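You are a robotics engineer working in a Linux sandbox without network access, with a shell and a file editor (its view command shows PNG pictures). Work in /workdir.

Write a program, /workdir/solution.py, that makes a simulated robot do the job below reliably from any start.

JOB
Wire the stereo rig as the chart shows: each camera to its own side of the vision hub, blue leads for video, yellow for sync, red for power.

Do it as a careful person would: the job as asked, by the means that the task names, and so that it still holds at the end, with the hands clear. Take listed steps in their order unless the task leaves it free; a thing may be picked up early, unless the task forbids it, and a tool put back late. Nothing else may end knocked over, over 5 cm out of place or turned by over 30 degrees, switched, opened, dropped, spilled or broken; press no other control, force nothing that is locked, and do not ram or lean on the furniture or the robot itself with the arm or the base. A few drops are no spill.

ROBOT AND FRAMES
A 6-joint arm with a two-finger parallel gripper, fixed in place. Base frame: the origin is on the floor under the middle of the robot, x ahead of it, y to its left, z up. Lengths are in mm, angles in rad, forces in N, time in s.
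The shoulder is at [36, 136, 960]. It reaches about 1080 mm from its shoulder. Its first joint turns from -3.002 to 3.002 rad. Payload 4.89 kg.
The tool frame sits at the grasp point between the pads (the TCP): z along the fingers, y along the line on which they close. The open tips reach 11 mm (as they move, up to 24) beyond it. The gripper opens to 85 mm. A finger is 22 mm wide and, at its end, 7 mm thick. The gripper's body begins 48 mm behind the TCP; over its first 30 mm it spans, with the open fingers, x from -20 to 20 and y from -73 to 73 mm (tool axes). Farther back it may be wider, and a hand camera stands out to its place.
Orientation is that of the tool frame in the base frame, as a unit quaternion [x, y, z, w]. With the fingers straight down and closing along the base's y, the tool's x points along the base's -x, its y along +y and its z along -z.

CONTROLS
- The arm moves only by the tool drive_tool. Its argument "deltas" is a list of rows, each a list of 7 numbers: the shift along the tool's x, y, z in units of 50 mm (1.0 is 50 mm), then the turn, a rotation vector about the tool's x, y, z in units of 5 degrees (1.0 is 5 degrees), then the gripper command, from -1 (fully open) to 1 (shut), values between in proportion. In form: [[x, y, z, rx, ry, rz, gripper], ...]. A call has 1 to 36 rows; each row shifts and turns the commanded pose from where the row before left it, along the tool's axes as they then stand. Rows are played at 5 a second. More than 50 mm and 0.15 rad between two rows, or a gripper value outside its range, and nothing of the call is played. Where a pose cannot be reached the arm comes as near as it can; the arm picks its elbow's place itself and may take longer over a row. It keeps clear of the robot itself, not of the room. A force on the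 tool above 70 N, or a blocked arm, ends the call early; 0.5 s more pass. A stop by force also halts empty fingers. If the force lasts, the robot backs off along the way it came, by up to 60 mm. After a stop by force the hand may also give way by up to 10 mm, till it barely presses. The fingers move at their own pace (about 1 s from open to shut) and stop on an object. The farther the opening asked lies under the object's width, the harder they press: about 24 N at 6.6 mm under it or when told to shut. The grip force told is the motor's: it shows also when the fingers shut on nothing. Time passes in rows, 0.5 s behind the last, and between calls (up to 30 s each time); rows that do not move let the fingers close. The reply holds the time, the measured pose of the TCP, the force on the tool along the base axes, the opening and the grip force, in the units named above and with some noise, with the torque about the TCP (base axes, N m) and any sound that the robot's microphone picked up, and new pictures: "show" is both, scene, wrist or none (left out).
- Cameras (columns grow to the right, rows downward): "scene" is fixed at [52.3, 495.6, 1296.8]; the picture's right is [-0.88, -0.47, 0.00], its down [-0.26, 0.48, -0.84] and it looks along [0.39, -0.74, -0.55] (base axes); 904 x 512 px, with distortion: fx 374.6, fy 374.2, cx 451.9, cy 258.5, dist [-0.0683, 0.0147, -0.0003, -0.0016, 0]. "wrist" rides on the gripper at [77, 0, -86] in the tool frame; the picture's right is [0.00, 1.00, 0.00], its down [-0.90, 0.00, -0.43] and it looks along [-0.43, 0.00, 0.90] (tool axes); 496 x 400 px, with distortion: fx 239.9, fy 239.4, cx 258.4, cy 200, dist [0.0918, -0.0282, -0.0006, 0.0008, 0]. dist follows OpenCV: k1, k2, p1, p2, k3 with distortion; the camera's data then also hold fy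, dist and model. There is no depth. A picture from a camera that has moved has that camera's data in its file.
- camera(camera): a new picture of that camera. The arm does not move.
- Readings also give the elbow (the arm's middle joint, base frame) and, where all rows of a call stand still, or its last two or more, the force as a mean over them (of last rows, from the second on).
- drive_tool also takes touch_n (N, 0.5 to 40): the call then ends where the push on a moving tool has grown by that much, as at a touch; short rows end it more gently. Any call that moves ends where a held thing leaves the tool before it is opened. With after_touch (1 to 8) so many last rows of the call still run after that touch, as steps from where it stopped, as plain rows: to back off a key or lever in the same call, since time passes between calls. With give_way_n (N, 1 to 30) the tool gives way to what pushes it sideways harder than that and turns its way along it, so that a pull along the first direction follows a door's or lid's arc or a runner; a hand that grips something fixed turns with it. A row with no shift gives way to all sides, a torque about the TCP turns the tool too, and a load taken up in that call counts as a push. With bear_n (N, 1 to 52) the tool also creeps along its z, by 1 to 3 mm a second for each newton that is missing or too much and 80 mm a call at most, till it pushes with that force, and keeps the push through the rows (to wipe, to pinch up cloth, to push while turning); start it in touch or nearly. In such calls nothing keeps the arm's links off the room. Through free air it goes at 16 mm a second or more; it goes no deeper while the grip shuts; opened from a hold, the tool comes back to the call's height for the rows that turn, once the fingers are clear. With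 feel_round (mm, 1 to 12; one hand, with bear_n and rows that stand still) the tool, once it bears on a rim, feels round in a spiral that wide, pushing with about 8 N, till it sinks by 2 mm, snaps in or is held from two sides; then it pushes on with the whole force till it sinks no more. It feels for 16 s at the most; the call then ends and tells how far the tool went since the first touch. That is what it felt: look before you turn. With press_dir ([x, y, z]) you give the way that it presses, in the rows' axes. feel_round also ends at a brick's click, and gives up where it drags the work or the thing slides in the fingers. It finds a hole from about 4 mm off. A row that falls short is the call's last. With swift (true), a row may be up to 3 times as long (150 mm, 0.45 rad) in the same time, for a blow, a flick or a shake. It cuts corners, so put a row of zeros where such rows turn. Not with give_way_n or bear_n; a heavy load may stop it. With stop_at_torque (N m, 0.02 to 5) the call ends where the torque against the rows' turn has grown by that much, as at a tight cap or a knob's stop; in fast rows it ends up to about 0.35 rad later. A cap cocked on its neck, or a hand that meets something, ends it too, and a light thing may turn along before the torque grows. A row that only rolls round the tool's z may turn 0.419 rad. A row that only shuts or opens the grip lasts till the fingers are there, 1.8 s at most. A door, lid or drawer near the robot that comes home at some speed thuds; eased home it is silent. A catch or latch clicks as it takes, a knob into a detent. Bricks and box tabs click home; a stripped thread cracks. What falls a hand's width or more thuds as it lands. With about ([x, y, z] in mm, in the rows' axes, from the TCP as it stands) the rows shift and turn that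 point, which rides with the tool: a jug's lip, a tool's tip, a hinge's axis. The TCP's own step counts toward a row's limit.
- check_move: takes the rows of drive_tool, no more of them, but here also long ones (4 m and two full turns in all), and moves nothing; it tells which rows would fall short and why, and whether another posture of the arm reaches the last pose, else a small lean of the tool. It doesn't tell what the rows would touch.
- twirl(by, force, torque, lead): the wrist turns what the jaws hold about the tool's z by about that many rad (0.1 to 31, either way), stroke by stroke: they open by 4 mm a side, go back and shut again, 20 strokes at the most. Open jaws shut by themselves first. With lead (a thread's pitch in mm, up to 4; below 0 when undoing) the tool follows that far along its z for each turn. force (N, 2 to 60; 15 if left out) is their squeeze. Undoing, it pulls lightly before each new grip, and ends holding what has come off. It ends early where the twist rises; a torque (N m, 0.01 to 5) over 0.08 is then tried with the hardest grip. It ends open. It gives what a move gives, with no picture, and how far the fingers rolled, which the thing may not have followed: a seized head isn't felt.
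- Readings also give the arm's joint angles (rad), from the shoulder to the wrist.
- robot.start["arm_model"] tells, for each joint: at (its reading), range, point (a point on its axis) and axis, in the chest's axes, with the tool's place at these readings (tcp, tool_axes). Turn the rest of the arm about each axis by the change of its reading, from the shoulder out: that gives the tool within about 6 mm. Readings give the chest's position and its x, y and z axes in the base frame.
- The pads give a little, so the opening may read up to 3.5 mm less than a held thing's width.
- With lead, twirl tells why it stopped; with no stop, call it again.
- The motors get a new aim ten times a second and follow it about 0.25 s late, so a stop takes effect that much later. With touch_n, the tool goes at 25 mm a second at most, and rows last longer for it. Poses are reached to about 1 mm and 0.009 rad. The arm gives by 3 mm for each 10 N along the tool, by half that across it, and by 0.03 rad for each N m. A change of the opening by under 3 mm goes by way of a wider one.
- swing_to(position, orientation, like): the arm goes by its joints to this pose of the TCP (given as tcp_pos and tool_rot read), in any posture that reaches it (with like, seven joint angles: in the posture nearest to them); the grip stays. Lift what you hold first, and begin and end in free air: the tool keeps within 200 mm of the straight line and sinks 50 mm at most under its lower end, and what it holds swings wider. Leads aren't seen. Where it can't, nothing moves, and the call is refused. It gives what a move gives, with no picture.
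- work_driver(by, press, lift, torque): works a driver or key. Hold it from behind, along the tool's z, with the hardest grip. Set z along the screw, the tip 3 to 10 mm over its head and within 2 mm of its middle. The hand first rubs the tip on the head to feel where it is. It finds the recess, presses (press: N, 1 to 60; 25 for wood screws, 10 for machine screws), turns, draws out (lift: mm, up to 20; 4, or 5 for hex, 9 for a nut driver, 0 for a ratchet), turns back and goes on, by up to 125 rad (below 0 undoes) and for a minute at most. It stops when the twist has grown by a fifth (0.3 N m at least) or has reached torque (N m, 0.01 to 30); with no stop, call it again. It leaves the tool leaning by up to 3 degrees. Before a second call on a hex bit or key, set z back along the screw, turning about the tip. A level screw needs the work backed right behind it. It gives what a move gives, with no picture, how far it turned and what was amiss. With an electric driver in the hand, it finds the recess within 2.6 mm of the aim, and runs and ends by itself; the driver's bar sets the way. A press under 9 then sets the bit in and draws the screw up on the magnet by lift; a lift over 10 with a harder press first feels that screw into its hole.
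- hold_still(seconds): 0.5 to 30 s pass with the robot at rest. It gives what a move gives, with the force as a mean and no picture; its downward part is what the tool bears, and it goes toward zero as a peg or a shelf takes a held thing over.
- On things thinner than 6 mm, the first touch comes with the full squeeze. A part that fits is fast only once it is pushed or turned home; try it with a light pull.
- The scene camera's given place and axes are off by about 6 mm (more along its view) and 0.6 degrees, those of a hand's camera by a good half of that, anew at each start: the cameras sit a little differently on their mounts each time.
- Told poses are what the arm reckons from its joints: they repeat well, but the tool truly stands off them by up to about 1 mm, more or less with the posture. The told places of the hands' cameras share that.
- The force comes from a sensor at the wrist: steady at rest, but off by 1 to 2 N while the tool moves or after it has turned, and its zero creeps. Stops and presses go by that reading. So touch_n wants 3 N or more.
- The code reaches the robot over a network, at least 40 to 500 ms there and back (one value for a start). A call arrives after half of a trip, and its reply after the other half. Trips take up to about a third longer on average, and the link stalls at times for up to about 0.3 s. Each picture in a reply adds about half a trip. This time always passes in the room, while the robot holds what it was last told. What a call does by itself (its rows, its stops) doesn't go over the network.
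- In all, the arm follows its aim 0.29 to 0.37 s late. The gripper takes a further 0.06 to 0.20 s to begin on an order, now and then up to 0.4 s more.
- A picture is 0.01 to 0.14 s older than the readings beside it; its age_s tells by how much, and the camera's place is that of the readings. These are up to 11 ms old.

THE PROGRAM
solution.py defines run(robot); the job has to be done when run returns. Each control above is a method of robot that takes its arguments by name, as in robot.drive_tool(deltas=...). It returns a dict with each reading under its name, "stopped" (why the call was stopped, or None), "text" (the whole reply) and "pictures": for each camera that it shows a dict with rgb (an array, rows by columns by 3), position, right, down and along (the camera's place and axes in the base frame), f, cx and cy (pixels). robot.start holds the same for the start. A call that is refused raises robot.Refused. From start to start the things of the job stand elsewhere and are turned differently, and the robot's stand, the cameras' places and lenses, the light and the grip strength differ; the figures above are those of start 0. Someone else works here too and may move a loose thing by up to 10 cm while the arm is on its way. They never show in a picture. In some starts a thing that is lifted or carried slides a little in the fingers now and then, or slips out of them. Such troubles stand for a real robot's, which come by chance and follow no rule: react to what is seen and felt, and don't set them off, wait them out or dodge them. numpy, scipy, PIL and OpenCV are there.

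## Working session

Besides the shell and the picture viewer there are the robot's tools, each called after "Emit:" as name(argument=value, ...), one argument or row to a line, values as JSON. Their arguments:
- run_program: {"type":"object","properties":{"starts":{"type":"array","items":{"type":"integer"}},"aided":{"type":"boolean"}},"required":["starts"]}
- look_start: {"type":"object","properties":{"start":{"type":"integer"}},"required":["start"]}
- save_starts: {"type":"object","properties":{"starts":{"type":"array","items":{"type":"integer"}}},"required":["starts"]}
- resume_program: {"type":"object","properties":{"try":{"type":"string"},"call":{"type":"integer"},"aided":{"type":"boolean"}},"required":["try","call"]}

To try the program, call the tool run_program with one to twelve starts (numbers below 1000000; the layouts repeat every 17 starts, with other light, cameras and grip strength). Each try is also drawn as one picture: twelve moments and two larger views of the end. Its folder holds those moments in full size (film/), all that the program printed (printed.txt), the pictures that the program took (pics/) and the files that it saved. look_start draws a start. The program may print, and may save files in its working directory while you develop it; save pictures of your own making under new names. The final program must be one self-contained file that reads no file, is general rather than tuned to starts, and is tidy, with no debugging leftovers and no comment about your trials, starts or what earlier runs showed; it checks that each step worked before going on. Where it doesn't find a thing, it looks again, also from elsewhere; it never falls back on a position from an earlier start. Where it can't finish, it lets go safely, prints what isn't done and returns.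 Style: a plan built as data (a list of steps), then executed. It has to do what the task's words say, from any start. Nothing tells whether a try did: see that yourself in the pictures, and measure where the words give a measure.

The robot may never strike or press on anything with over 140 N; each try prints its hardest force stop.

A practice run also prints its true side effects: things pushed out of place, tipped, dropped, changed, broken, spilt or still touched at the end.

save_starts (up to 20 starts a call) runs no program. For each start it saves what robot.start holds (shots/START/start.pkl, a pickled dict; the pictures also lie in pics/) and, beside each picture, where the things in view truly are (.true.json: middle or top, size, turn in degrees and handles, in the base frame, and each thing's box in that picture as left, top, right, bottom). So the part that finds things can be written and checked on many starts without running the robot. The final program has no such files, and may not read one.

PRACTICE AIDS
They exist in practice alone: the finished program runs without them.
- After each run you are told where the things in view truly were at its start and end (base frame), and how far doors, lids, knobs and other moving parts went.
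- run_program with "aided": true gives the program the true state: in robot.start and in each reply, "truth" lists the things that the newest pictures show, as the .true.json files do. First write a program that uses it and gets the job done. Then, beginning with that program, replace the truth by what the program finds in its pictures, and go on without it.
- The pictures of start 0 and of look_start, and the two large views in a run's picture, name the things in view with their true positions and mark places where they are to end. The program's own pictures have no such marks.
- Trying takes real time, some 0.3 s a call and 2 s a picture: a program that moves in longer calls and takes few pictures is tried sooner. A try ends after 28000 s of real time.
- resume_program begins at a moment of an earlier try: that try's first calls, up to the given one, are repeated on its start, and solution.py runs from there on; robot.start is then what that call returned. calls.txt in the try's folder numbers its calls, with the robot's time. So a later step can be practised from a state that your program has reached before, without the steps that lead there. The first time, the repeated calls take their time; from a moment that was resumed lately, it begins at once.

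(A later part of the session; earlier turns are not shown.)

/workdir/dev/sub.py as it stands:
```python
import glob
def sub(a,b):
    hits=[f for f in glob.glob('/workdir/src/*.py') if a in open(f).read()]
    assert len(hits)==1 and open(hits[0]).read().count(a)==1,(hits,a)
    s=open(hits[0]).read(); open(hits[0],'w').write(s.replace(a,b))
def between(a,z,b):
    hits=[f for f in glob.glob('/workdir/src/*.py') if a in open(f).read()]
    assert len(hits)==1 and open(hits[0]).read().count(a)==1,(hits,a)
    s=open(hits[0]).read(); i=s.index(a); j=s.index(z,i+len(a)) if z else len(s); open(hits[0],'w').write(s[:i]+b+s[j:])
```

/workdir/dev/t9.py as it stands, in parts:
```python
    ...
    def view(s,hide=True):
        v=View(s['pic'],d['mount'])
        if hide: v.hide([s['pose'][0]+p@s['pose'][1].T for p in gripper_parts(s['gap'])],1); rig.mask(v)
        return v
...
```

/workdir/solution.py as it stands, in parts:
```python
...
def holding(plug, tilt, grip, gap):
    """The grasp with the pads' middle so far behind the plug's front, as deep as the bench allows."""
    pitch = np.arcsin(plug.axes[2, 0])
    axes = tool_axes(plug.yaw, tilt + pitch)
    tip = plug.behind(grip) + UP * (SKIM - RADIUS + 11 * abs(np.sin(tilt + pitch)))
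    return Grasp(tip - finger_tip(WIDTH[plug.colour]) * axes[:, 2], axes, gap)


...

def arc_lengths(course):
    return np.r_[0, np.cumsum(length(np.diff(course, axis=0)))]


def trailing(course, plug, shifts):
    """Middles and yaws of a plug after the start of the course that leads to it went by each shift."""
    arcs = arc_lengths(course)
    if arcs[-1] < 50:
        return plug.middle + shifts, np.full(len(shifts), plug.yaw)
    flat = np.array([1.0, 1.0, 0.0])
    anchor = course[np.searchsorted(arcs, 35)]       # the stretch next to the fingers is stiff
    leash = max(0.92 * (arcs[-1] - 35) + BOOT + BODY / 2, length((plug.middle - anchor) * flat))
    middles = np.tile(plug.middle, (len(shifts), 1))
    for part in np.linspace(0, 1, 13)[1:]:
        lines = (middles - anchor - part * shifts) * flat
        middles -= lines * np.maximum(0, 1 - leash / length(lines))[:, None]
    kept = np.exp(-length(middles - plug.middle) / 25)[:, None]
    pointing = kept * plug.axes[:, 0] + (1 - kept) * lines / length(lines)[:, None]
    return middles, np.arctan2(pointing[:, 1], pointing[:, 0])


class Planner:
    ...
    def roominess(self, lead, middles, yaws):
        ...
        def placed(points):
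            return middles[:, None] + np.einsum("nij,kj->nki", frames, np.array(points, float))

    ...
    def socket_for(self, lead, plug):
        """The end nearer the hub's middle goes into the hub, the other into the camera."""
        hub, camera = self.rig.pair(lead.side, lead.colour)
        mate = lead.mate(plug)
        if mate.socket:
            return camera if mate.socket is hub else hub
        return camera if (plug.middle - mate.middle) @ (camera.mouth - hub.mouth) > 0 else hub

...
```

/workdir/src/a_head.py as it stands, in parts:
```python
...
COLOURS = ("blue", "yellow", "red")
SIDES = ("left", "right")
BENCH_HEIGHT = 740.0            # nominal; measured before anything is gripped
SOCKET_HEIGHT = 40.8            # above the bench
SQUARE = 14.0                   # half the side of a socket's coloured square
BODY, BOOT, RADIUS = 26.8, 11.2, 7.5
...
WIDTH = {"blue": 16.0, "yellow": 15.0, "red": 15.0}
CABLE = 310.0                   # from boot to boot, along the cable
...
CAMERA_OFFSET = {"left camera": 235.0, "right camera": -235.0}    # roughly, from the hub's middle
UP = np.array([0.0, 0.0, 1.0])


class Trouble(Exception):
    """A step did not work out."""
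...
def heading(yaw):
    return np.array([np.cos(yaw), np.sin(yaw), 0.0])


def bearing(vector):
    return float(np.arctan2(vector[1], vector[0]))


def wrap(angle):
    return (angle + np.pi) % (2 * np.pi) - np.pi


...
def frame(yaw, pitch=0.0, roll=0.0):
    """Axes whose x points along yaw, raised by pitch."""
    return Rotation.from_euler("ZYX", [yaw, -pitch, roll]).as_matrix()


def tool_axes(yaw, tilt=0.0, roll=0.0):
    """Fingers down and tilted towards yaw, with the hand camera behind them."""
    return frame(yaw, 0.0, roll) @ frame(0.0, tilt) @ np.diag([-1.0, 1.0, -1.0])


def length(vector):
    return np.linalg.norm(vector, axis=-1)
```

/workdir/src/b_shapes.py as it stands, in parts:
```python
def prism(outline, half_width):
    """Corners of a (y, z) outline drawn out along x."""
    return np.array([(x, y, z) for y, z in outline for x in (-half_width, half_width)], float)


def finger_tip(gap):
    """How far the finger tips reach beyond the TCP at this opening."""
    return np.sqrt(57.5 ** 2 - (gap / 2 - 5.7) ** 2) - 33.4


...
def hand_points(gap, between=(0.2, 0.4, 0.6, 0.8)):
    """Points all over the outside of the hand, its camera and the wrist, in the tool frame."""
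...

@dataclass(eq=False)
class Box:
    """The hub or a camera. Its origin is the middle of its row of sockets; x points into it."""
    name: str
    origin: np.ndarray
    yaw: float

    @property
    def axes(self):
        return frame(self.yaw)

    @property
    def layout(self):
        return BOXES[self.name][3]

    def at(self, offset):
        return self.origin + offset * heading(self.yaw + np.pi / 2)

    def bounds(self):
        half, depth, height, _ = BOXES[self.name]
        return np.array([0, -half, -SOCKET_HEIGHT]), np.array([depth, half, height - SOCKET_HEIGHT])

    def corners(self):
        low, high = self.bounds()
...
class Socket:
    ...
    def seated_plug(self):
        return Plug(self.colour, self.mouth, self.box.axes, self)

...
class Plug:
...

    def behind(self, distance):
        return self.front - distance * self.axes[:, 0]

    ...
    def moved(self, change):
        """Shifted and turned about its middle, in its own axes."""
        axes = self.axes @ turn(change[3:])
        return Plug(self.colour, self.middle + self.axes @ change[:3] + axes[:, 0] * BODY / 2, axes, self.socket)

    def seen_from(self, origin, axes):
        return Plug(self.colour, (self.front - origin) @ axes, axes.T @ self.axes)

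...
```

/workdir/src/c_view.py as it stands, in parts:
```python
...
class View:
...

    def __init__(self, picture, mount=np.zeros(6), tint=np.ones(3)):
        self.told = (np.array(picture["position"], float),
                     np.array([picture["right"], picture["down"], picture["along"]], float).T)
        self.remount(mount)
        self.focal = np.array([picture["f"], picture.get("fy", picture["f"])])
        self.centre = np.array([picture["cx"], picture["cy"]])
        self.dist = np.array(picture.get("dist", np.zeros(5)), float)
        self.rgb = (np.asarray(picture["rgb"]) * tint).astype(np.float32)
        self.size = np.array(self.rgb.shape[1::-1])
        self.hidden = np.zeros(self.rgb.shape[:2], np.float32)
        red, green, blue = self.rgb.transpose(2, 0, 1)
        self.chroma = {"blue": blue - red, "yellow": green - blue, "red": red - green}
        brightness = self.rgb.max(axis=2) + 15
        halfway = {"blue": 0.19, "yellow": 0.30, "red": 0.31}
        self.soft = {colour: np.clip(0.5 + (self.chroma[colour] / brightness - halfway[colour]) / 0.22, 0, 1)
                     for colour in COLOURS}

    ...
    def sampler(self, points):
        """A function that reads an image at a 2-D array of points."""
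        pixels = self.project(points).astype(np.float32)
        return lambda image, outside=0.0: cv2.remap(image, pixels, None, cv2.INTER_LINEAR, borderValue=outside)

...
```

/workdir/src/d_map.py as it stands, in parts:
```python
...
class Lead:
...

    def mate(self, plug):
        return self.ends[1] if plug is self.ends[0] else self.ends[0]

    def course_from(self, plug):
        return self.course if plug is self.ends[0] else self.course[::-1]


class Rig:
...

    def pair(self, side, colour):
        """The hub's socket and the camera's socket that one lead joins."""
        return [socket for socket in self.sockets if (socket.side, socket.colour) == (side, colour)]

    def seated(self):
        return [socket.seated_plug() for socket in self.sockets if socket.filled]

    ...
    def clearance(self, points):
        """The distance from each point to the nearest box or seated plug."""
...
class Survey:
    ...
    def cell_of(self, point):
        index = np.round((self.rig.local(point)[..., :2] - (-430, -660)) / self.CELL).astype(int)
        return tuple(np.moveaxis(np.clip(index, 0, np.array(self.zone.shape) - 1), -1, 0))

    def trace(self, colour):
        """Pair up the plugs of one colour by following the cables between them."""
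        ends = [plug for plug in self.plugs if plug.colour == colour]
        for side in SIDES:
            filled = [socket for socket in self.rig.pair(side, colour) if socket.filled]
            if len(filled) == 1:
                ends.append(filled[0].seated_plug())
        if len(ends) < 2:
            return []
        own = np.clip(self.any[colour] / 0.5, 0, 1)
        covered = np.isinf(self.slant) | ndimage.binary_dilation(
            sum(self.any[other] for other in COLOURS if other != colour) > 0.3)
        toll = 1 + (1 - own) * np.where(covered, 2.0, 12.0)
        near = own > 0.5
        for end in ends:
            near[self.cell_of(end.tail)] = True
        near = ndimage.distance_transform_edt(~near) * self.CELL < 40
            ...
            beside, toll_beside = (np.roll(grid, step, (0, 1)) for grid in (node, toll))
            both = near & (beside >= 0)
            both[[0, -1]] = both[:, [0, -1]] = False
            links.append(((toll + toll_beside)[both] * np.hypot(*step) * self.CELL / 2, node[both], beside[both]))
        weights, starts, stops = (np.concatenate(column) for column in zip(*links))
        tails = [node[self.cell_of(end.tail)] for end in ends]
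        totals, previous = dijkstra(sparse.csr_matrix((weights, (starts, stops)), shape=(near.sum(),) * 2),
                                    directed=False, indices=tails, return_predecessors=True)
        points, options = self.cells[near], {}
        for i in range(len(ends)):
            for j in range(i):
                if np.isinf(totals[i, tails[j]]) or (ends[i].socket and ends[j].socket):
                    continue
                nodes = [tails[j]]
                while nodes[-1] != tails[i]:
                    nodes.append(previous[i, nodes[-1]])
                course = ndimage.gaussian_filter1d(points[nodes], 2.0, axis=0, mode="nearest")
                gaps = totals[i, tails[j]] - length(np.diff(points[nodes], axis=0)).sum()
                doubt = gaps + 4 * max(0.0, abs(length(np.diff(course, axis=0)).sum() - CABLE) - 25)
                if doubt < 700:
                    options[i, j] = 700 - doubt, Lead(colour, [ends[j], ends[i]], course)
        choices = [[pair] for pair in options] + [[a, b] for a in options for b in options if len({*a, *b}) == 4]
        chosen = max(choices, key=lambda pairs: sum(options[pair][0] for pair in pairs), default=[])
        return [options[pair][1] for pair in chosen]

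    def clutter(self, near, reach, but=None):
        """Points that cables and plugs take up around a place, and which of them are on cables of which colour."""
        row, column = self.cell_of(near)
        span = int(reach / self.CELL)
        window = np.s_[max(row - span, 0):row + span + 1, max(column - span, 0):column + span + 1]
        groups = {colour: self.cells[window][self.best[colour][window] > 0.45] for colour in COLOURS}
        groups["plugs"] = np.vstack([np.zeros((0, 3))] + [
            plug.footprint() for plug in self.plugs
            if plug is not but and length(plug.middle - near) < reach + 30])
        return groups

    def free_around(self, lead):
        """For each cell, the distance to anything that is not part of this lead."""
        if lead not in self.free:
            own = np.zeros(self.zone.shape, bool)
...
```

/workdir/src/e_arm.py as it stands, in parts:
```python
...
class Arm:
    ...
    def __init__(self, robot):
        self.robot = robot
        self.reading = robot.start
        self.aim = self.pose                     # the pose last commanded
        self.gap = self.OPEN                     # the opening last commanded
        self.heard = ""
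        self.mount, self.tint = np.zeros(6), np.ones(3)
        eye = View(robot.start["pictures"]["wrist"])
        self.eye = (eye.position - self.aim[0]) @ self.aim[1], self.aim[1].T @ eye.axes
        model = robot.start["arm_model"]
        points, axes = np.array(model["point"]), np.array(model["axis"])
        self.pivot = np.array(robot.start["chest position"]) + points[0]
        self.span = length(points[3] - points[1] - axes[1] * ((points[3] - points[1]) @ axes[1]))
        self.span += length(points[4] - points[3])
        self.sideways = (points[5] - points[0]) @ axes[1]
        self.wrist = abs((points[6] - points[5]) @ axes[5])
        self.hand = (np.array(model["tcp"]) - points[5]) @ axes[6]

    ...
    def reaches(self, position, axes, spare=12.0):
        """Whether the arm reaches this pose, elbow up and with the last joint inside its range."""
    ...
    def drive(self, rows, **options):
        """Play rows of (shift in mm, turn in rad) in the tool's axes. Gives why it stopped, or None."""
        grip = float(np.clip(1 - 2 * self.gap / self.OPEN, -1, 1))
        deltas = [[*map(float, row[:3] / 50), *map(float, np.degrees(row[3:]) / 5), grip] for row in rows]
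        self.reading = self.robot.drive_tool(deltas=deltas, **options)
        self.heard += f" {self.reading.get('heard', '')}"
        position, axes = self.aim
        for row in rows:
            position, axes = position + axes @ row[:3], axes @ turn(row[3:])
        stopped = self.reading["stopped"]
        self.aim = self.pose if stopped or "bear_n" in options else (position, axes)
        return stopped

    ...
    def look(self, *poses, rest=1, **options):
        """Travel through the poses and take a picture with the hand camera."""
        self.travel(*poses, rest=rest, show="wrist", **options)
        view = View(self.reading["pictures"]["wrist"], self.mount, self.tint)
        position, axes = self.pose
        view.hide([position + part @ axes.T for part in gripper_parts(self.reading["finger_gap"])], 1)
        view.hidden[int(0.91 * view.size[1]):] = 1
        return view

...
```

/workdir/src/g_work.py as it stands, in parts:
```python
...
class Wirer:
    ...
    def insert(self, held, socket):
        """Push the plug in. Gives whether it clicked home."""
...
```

View /workdir/dev/o.png

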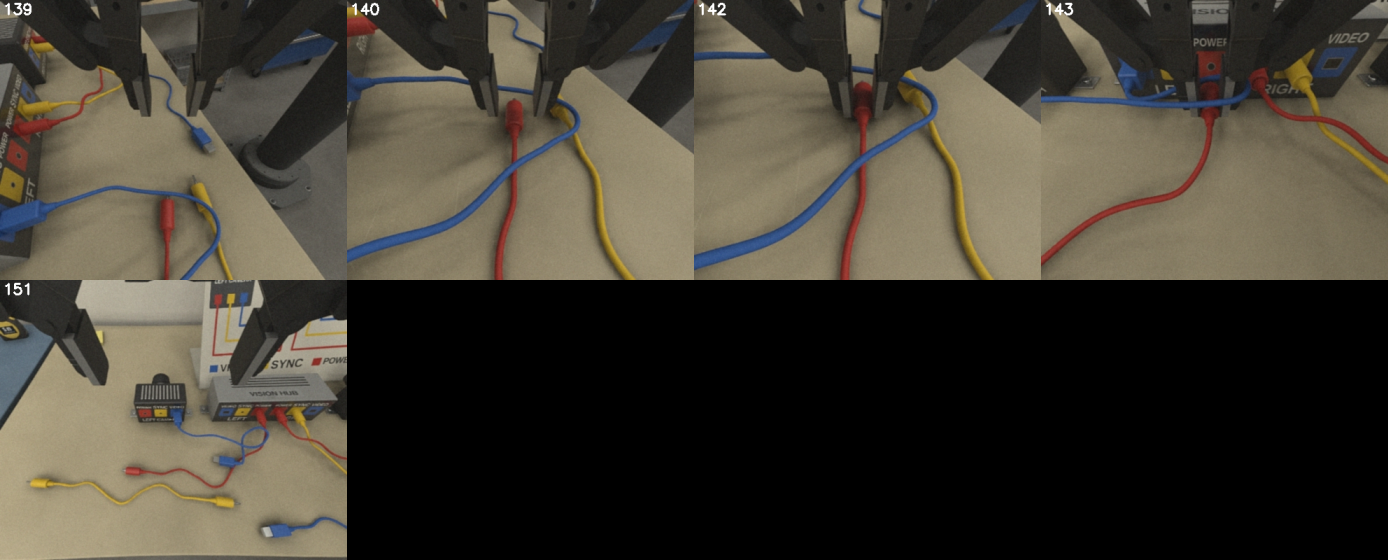

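```bash
cd /workdir && mkdir -p dev/old1 && cp src/*.py dev/old1/ && cat > src/f_plan.py <<'EOF'
# ---------------------------------------------------------------- where to take hold

TILTS = np.radians([12, 19, 26])
SKIM = 1.1                      # finger tips over the bench
NECK = BODY + 13.5              # the pads' middle, behind the plug's front, when they pinch the boot
LEAN = np.radians(26)           # the most that the hand can be rolled and still pinch a boot on the bench
SHIFT_COST = 1.8                # of a move that only rearranges a lead; a plain plugging costs nothing


@dataclass
class Grasp:
    position: np.ndarray
    axes: np.ndarray
    gap: float
    crowding: float = 0.0           # the cost of what else the fingers may touch

    def backed_off(self, distance):
        return self.position - distance * self.axes[:, 2], self.axes


@dataclass
class Move:
    """One handling of a lead: a plug goes into a socket, or the lead is drawn aside by a shift."""
    cost: float
    lead: Lead
    spot: np.ndarray
    grasp: Grasp
    plug: Plug = None               # None where the bare cable is pinched
    socket: Socket = None
    shift: np.ndarray = None


def holding(plug, tilt, grip, gap):
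    """The grasp with the pads' middle so far behind the plug's front, as deep as the bench allows."""
    axes = tool_axes(plug.yaw, tilt + plug.pitch)
    tip = plug.behind(grip) + UP * (SKIM - RADIUS + 11 * abs(np.sin(tilt + plug.pitch)))
    return Grasp(tip - finger_tip(WIDTH[plug.colour]) * axes[:, 2], axes, gap)


def pinching(plug, roll, facing=0.0):
    """The grasp of a plug by its boot, with the hand rolled about the plug's axis."""
    axes = tool_axes(plug.yaw + facing, 0.0, roll)
    return Grasp(plug.behind(NECK) - (finger_tip(8.0) - 2.7 + 1.8 * abs(roll)) * axes[:, 2], axes, 12.0)


def placing(held, goal):
    """The tool's pose that has the held plug at the goal."""
    axes = goal.axes @ held.axes.T
    return goal.front - axes @ held.front, axes


def trailing(course, plug, shifts):
    """Middles and yaws of a plug after the start of the course that leads to it went by each shift."""
    arcs = arc_lengths(course)
    if arcs[-1] < 50:
        return plug.middle + shifts, np.full(len(shifts), plug.yaw)
    anchor = course[np.searchsorted(arcs, 35)]       # the stretch next to the fingers is stiff
    leash = max(0.92 * (arcs[-1] - 35) + BOOT + BODY / 2, length((plug.middle - anchor) * FLAT))
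    middles = np.tile(plug.middle, (len(shifts), 1))
    for part in np.linspace(0, 1, 13)[1:]:
        lines = (middles - anchor - part * shifts) * FLAT
        middles -= lines * np.maximum(0, 1 - leash / length(lines))[:, None]
    kept = np.exp(-length(middles - plug.middle) / 25)[:, None]
    pointing = kept * plug.axes[:, 0] + (1 - kept) * lines / length(lines)[:, None]
    return middles, np.arctan2(pointing[:, 1], pointing[:, 0])


class Planner:
    """Chooses the next move for one survey of the bench.

    The first ends of all leads go in before any second end: a finished lead is a closed loop, and a plug
    that is lifted from inside a loop winds it round the fingers.
    """

    def __init__(self, arm, survey, edge, shunned):
        self.arm, self.survey, self.rig, self.edge, self.shunned = arm, survey, survey.rig, edge, shunned

    # ---- grasps

    def fits(self, gap, *poses):
        """Whether the hand gets to all these poses without meeting a box or a seated plug."""
        points = hand_points(gap)
        return all(self.arm.reaches(position, axes) and self.rig.clearance(position + points @ axes.T).min() > 2.0
                   for position, axes in poses)

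    def usable(self, grasp):
        return self.fits(grasp.gap, *(grasp.backed_off(distance) for distance in (0, 20, 45, 75)))

    def plug_grasp(self, plug, socket):
        """The least crowded grasp of the plug's body that also serves at the socket, or None."""
        clutter = self.survey.clutter(plug.middle, 50, but=plug)
        local = {name: (points - plug.front) @ frame(plug.yaw) for name, points in clutter.items()}
        own = local[plug.colour]
        local[plug.colour] = own[np.abs(own[:, 1]) > np.where(own[:, 0] < -BODY - 3, 7.0, 10.5)]
        x, y, _ = np.vstack(list(local.values())).T
        grasps = []
        for tilt in TILTS:
            for spare, grip in ((12, 17), (7, 17), (7, 20), (7, 15)):
                grasp = holding(plug, tilt, grip, WIDTH[plug.colour] + spare)
                in_the_way = (np.abs(x + grip) < 12) & (np.abs(y) < grasp.gap / 2 + 8.5)
                grasp.crowding = 0.4 * max(in_the_way.sum() - 1, 0)
                grasps += [grasp] * (grasp.crowding < 3)
        home = socket.seated_plug().moved([5, 0, 0, 0, 0, 0])
        return next((grasp for grasp in sorted(grasps, key=lambda grasp: grasp.crowding) if self.usable(grasp)
                     and self.arm.reaches(*placing(plug.seen_from(grasp.position, grasp.axes), home))), None)

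    def boot_grasp(self, plug, rolls=(0.0, LEAN / 2, -LEAN / 2, LEAN, -LEAN), facings=(0.0, np.pi)):
        """A pinch of the plug's boot, or None. Upright fingers stay above the cables on the bench."""
        clutter = self.survey.clutter(plug.behind(NECK), 40, but=plug)
        for grasp in (pinching(plug, roll, facing) for roll in rolls for facing in facings):
            for name, points in clutter.items():
                x, y, _ = ((points - plug.behind(NECK)) @ frame(plug.yaw)).T
                under_hand = -np.sign(y) * (grasp.axes[:, 2] @ plug.axes[:, 1])
                in_the_way = (np.abs(x) < 13) & (np.abs(y) < 15 + 12 * under_hand)
                in_the_way &= (np.abs(y) > 8) | (name != plug.colour)
                grasp.crowding += np.sum(in_the_way * (0.5 if name == "plugs" else 0.03 + 0.2 * (under_hand > 0.1)))
            if grasp.crowding < 3 and self.usable(grasp):
                return grasp
        return None

    def cable_grasp(self, colour, near):
        """A pinch of the cable that passes this point, or None."""
        clutter = self.survey.clutter(near, 44)
        cable = clutter[colour][length(clutter[colour] - near) < 13]
        if len(cable) < 12:
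            return None
        point = cable.mean(axis=0)
        direction = bearing(np.linalg.svd(cable - point, full_matrices=False)[2][0])
        crowding = 0.0
        for name, points in clutter.items():
            x, y, _ = np.abs((points - point) @ frame(direction)).T
            crowding += np.sum((x < 14) & (y < 19) & ((y > 9) | (name != colour))) * (1.0 if name == "plugs" else 0.2)
        yaws = sorted(direction + np.radians([0, 180, 15, -15, 195, 165]),
                      key=lambda angle: abs(np.sin(angle - direction)) - 0.1 * np.cos(angle - bearing(point)))
        for tilt in np.radians([0, 12, -12, 22]) if crowding < 9 else ():
            for yaw in yaws:
                axes = tool_axes(yaw, tilt)
                tip = np.r_[point[:2], self.rig.level + 0.3 + 11 * abs(np.sin(tilt))]
                grasp = Grasp(tip - finger_tip(10.0) * axes[:, 2], axes, 18.0, crowding)
                if self.usable(grasp):
                    return grasp
        return None

    def pinch(self, colour, spot, plug):
        return self.boot_grasp(plug) if plug else self.cable_grasp(colour, spot)

    # ---- judging places and moves

    def roominess(self, lead, middles, yaws):
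        """How easy a plug of this lead would be to grip at each pose, up to 20; above zero it should work."""
        plug = Plug(lead.colour, np.array([BODY / 2, 0, 0]), np.eye(3))
        grasp = holding(plug, TILTS[0], 17, 24.0)
        frames = Rotation.from_euler("z", yaws[:, None]).as_matrix()

        def placed(points):
            return middles[:, None] + np.einsum("nij,kj->nki", frames, np.array(points, float))

        hand = grasp.position + hand_points(grasp.gap, (0.5,)) @ grasp.axes.T
        hand = hand[hand[:, 2] < 90]
        hand = hand[np.unique(np.round(hand / 12), axis=0, return_index=True)[1]]
        pads = placed([(x, y, 0) for x in (-12, -2, 8) for y in (-16, -6, 6, 16)] + [(20, 0, 0), (-25, 0, 0)])
        wrists = placed([grasp.position - self.arm.hand * grasp.axes[:, 2]])[:, 0] - self.arm.pivot
        local = self.rig.local(middles)
        margins = [
            0.7 * (self.rig.clearance(placed(np.vstack([hand, [30, 0, 0]]))).min(axis=1) - 8),
            self.survey.free_around(lead)[self.survey.cell_of(pads)].min(axis=1) - 7,
            local[:, 0] - self.edge - 25,
            500 - np.abs(local[:, 1]),
            self.arm.span + self.arm.wrist - 10 - length(wrists),
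            100 * (2.6 - np.abs(wrap(yaws - np.arctan2(wrists[:, 1], wrists[:, 0]) + 0.17))),
            *(length(middles - spot) - 10 for spot in self.shunned[lead.colour][-3:]),
            *(np.maximum(self.rig.outside_loop(link, middles) - 15, -25 if self.rig.linked(link) else 12)
              for link in LINKS if link != lead.link)]
        return np.minimum(np.min(margins, axis=0), 20)

    def awkwardness(self, lead, spot):
        """The cost of taking hold here: inside a finished loop, or where it has gone wrong before."""
        trapped = any(self.rig.linked(link) and self.rig.outside_loop(link, spot) < 5 for link in LINKS)
        return 6.0 * trapped + 1.3 * sum(length(spot - other) < 18 for other in self.shunned[lead.colour])

    def socket_for(self, lead, plug):
        """The end nearer the hub's middle goes into the hub, the other into the camera."""
        hub, camera = self.rig.pair(lead.link)
        mate = lead.mate(plug)
        if mate.socket:
            return camera if mate.socket is hub else hub
        return camera if (plug.middle - mate.middle) @ (camera.mouth - hub.mouth) > 0 else hub

    def bunching(self, lead, plug):
        """The cost of pushing the cable towards the other, loose plug, which may tumble or end anywhere."""
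        mate = lead.mate(plug)
        span = length(self.socket_for(lead, plug).seated_plug().behind(85) - mate.tail)
        return 0.0 if mate.socket else max(0.0, 200 - span) / 30

    def overlaid(self, lead, spot):
        """How much other loose leads weigh on the cable, most where it is near this spot."""
        load = 0.0
        for other in self.survey.leads:
            if other.colour == lead.colour:
                continue
            labels, count = ndimage.label(length(lead.course[:, None] - other.course).min(axis=1) < 2.0)
            for crossing in (lead.course[labels == label] for label in range(1, count + 1)):
                cells = self.survey.cell_of(crossing)
                if (self.survey.best[other.colour][cells] - self.survey.best[lead.colour][cells]).mean() > 0.1:
                    load += 1.2 - length(crossing - spot).min() / CABLE
        return load

    def drawbacks(self, move):
        """What speaks for doing other things before this move."""
        lead, rig = move.lead, self.rig
        local = rig.local(lead.course)
        near_boxes = any(x > -75 and abs(y) < 320 for x, y, _ in (rig.local(plug.middle) for plug in lead.loose))
        total = self.overlaid(lead, move.spot) - 2.5 * near_boxes
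        if len(lead.loose) == 2:
            total -= np.average(local[:, 0], weights=np.where(np.abs(local[:, 1]) < 280, 1.0, 0.1)) / 100
            if move.socket:
                pull = (move.socket.seated_plug().behind(85) - move.plug.behind(73)) * FLAT
                room = self.roominess(lead, *trailing(lead.course_from(move.plug), lead.mate(move.plug), pull[None]))
                total += np.clip((5 - room[0]) / 15, 0, 1) + 1.2 * (move.socket.box is not rig.hub)
            return total
        enclosed = sum(rig.outside_loop(lead.link, plug.middle) < 20 for plug in self.survey.plugs
                       if move.socket and plug is not move.plug)
        return total + 7.0 + 0.2 * COLOURS.index(lead.colour) + 5.0 * enclosed

    # ---- moves

    def plugging(self, lead, plug):
        socket = self.socket_for(lead, plug)
        grasp = self.plug_grasp(plug, socket) if plug in self.survey.plugs else None
        return grasp and Move(grasp.crowding + self.awkwardness(lead, plug.middle) + self.bunching(lead, plug),
                              lead, plug.middle, grasp, plug, socket)

    def shifting(self, lead):
        """The pinch and shift that should best leave a blocked plug in the clear, or None."""
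        shifts = np.array([distance * heading(self.rig.hub.yaw + angle) for distance in (35, 60, 90, 125, 165)
                           for angle in np.radians(np.arange(0, 360, 22.5))])
        arcs = arc_lengths(lead.course)
        first, last = (110 if plug.socket else 22 for plug in lead.ends)
        holds = [(index, plug) for index, plug in zip((0, len(arcs) - 1), lead.ends) if plug in self.survey.plugs]
        holds += [(index, None) for index in np.searchsorted(arcs, np.arange(first, arcs[-1] - last, 14))]
        moves = []
        for index, held in holds:
            spot = lead.course[index]
            grasp = self.pinch(lead.colour, spot, held)
            if grasp is None:
                continue
            allowed = self.rig.local(spot + shifts)[:, 0] > self.edge + 30
            rooms = {}
            for plug, course in zip(lead.ends, (lead.course[index::-1], lead.course[index:])):
                leash = arc_lengths(course)[-1]
                if plug.socket:
                    allowed &= length(spot + shifts - plug.tail) < max(0.85 * leash, length(spot - plug.tail))
                    continue
                middles, yaws = trailing(course, plug, shifts)
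                slack = np.maximum(0, length(spot - plug.middle) - length(spot + shifts - middles))
                unseen = 0 if plug in self.survey.plugs else np.maximum(0, 60 - length(middles - plug.middle))
                rooms[plug] = self.roominess(lead, middles, yaws) - 0.03 * leash - 0.15 * slack - unseen
            merit = np.max([room - 8 * self.bunching(lead, plug) for plug, room in rooms.items()], axis=0)
            merit += 0.4 * np.min(list(rooms.values()), axis=0) - 0.03 * length(shifts)
            costs = SHIFT_COST + grasp.crowding + self.awkwardness(lead, spot) + (24 - merit) / 10
            moves += [Move(cost, lead, spot, grasp, held, shift=shift)
                      for cost, shift in zip(costs[allowed], shifts[allowed])]
        for move in sorted(moves, key=lambda move: move.cost)[:200]:
            parts = np.linspace(1, 0, int(length(move.shift) / 15), endpoint=False)
            way = [(move.grasp.position + part * move.shift + 10 * UP, move.grasp.axes) for part in parts]
            if self.usable(Grasp(*way[0], move.grasp.gap)) and self.fits(move.grasp.gap, *way):
                return move
        return None

    def best_move(self, lead, shifts_so_far):
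        """The move that brings this lead on best, with a cost that compares with other leads', or None."""
        moves = [move for move in (self.plugging(lead, plug) for plug in lead.loose) if move]
        best = min(moves, key=lambda move: move.cost + self.drawbacks(move), default=None)
        if best is None or best.cost > SHIFT_COST:
            other = self.shifting(lead)
            if other:
                other.cost += 0.5 * shifts_so_far
                best = other if best is None or other.cost < best.cost else best
        if best:
            best.cost += self.drawbacks(best)
        return best

    def resting_places(self, lead, plug):
        """Clear poses on the bench to put a held plug down at, within reach of its cable, best first."""
        mate = lead.mate(plug)
        middles = self.rig.place([(x, y, RADIUS) for x in range(-220, -70, 10) for y in range(-460, 461, 10)])
        lines = middles - mate.behind(150 if mate.socket else BODY)
        yaws = np.arctan2(lines[:, 1], lines[:, 0])
        spans = length(middles - mate.tail) / CABLE
        merit = self.roominess(lead, middles, yaws) - 0.06 * length(middles - plug.middle)
        merit -= 300 * np.maximum(0, spans - 0.88) + 60 * np.maximum(0, 0.7 - spans)
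        return [Plug(plug.colour, middles[index] + heading(yaws[index]) * BODY / 2, frame(yaws[index]))
                for index in np.argsort(-merit)[:40]]

    def rolling(self, lead, plug, sense):
        """A pinch of the boot, and the poses that lay the plug on its next face and bring the hand upright."""
        for lean in (sense * LEAN, -sense * LEAN):
            grasp = self.boot_grasp(plug, [lean], [0.0])
            for place in self.resting_places(lead, plug) if grasp else ():
                held = plug.seen_from(grasp.position, grasp.axes)
                poses = [placing(held, place.moved([0, 0, height, -rolled * lean, 0, 0]))
                         for rolled, height in ((1, 90), (3.1, 60), (2.8, 9), (2.8, 3), (2.2, 2), (1.6, 1), (1, 0.5))]
                if self.fits(grasp.gap, *poses):
                    return grasp, poses
        raise Trouble("the plug lies on its side, with no room to roll it over")


EOF
python3 - <<'EOF'
import sys; sys.path.insert(0,'dev')
from sub import *
sub('SIDES = ("left", "right")\n','SIDES = ("left", "right")\nLINKS = [(side, colour) for side in SIDES for colour in COLOURS]\n')
sub('UP = np.array([0.0, 0.0, 1.0])\n','UP, FLAT = np.array([0.0, 0.0, 1.0]), np.array([1.0, 1.0, 0.0])\n')
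sub('def prism(outline','''def arc_lengths(course):
    return np.r_[0, np.cumsum(length(np.diff(course, axis=0)))]


def prism(outline''')
sub('''    def behind(self, distance):''','''    @property
    def pitch(self):
        return float(np.arcsin(self.axes[2, 0]))

    def behind(self, distance):''')
sub('mount=np.zeros(6), tint=np.ones(3)):','mount=np.zeros(6)):')
sub('(np.asarray(picture["rgb"]) * tint).astype(np.float32)','np.asarray(picture["rgb"], np.float32)')
sub('self.mount, self.tint = np.zeros(6), np.ones(3)','self.mount = np.zeros(6)                 # how the hand camera sits, against what is told')
sub('self.mount, self.tint)','self.mount)')
sub('''    def mate(self, plug):''','''    @property
    def link(self):
        return self.side, self.colour

    @property
    def loose(self):
        return [plug for plug in self.ends if not plug.socket]

    def mate(self, plug):''')
between('    def pair(self, side, colour):','    def seated(self):','''    def pair(self, link):
        """The hub's socket and the camera's socket that one lead joins."""
        return [socket for socket in self.sockets if (socket.side, socket.colour) == link]

    def linked(self, link):
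        return all(socket.filled for socket in self.pair(link))

    def outside_loop(self, link, points):
        """Roughly how far points lie outside the half ellipse that this lead forms when both its ends are in."""
        first, second = (self.local(socket.mouth)[1] for socket in self.pair(link))
        half = abs(first - second) / 2
        depth = np.sqrt(max(2 * (CABLE / np.pi) ** 2 - half ** 2, 0)) + 6
        local = self.local(points)
        out, along = np.maximum(-local[..., 0] - BODY - BOOT, 1), local[..., 1] - (first + second) / 2
        return np.hypot(out, along) * (1 - 1 / np.hypot(out / depth, along / half))

''')
sub('self.rig.pair(side, colour) if socket.filled]','self.rig.pair((side, colour)) if socket.filled]')
between('        points, options = self.cells[near], {}','    def clutter(self','''        points, options = self.cells[near], {}

        def way_to(i, last):
            nodes = [last]
            while nodes[-1] != tails[i]:
                nodes.append(previous[i, nodes[-1]])
            return points[nodes], ndimage.gaussian_filter1d(points[nodes], 2.0, axis=0, mode="nearest")

        for i in range(len(ends)):
            for j in range(i):
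                if np.isinf(totals[i, tails[j]]) or (ends[i].socket and ends[j].socket):
                    continue
                steps, course = way_to(i, tails[j])
                gaps = totals[i, tails[j]] - arc_lengths(steps)[-1]
                doubt = gaps + 4 * max(0.0, abs(arc_lengths(course)[-1] - CABLE) - 25)
                if doubt < 700:
                    options[i, j] = 700 - doubt, Lead(colour, [ends[j], ends[i]], course)
        choices = [[pair] for pair in options] + [[a, b] for a in options for b in options if len({*a, *b}) == 4]
        chosen = max(choices, key=lambda pairs: sum(options[pair][0] for pair in pairs), default=[])
        leads = [options[pair][1] for pair in chosen]
        # where a plug's mate isn't seen, it is taken to lie where the cable is lost from sight
        for i in sorted(set(range(len(ends))).difference(*chosen), reverse=True):
            followed = np.where((own[near] > 0.5) & (totals[i] < 1.15 * CABLE), totals[i], 0)
            if followed.max() > 0.4 * CABLE and len(leads) < sum(not self.rig.linked((side, colour)) for side in SIDES):
                course = way_to(i, followed.argmax())[1]
                yaw = bearing(course[0] - course[:8][-1])
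                guess = Plug(colour, course[0] + (BODY + BOOT) * heading(yaw), frame(yaw))
                leads.append(Lead(colour, [guess, ends[i]], course))
        return leads

''')
sub('''        if len(ends) < 2:
            return []''','''        if not ends:
            return []''')
sub('''        self.reading = self.robot.drive_tool(deltas=deltas, **options)
''','''        try:
            self.reading = self.robot.drive_tool(deltas=deltas, **options)
        except self.robot.Refused as refusal:
            raise Trouble(f"a move was refused ({refusal})") from refusal
''')
sub('''@dataclass(eq=False)
class Lead:''','''def lies_on_side(plug, view):
    """Whether a video plug shows the narrow side of its flat pin. The steel is colder in colour than the bench."""
    across, ahead = np.meshgrid(np.arange(-12, 12.1, 0.5), np.arange(5, 11.1, 1.0))
    points = plug.front + np.dstack([ahead, across, np.full(ahead.shape, 4.0)]) @ plug.axes.T
    red, _, blue = view.sampler(points)(view.rgb).mean(axis=0).T
    warmth = (red - blue) / (red + blue + 10)
    steel, bench = np.median(warmth[20:29]), np.median(np.r_[warmth[:6], warmth[-6:]])
    return bench - steel > 0.04 and 0.5 * np.clip((bench - warmth[6:-6]) / (bench - steel), 0, 1).sum() < 10


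@dataclass(eq=False)
class Lead:''')
EOF
cat dev/t15.py; grep -n "heard" start0/*.txt 2>/dev/null | head -3
```

```text
src=open('/workdir/dev/t9.py').read(); src=src[:src.index('def plug_parts')]+src[src.index('def edge_pixels'):]
__name__='x'; exec(src); np.set_printoptions(suppress=True,linewidth=150)
def pin_width(view,plug):
    across,ahead=np.meshgrid(np.arange(-12,12.1,0.5),np.arange(5,11.1,1.0))
    red,_,blue=view.sampler(plug.front+np.dstack([ahead,across,0*ahead+4])@plug.axes.T)(view.rgb).mean(axis=0).T
    warmth=(red-blue)/(red+blue+10)
    steel,bench=np.median(warmth[20:29]),np.median(np.r_[warmth[:6],warmth[-6:]])
    return 0.5*np.sum(np.clip((bench-warmth[6:-6])/max(bench-steel,1e-3),0,1)),bench-steel
ims=[];W={True:[],False:[]}
for d in sorted(D,key=lambda d:d['grip']['gap']>15.5):
    if d['held'][0]!='blue': continue
    rig,view,h=setup(d); p=h.carried_by(*d['grip']['pose']); p=Plug('blue',np.r_[p.front[:2],rig.level+7.5],frame(p.yaw))
    V=[view(d['above']),view(d['behind'])]; p=fit_plug(p,V[:1],[3,3,0,0,0,.1])[0]
    w=pin_width(V[0],p); W[d['grip']['gap']>15.5].append(w)
    a,b=np.meshgrid(np.arange(-16,16,.25),np.arange(20,-32,-.25)); im=V[0].sampler(p.front+np.dstack([b,a,0*a+4])@p.axes.T)(V[0].rgb)[...,::-1].astype(np.uint8).copy()
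    cv2.putText(im,'%.1f %.1f'%(d['grip']['gap'],w[0]),(2,14),0,.5,(255,255,255)); ims.append(im)
for k in W: print(k,np.round(W[k],2).T)
mont(ims[:39],13,'dev/o.png')
```

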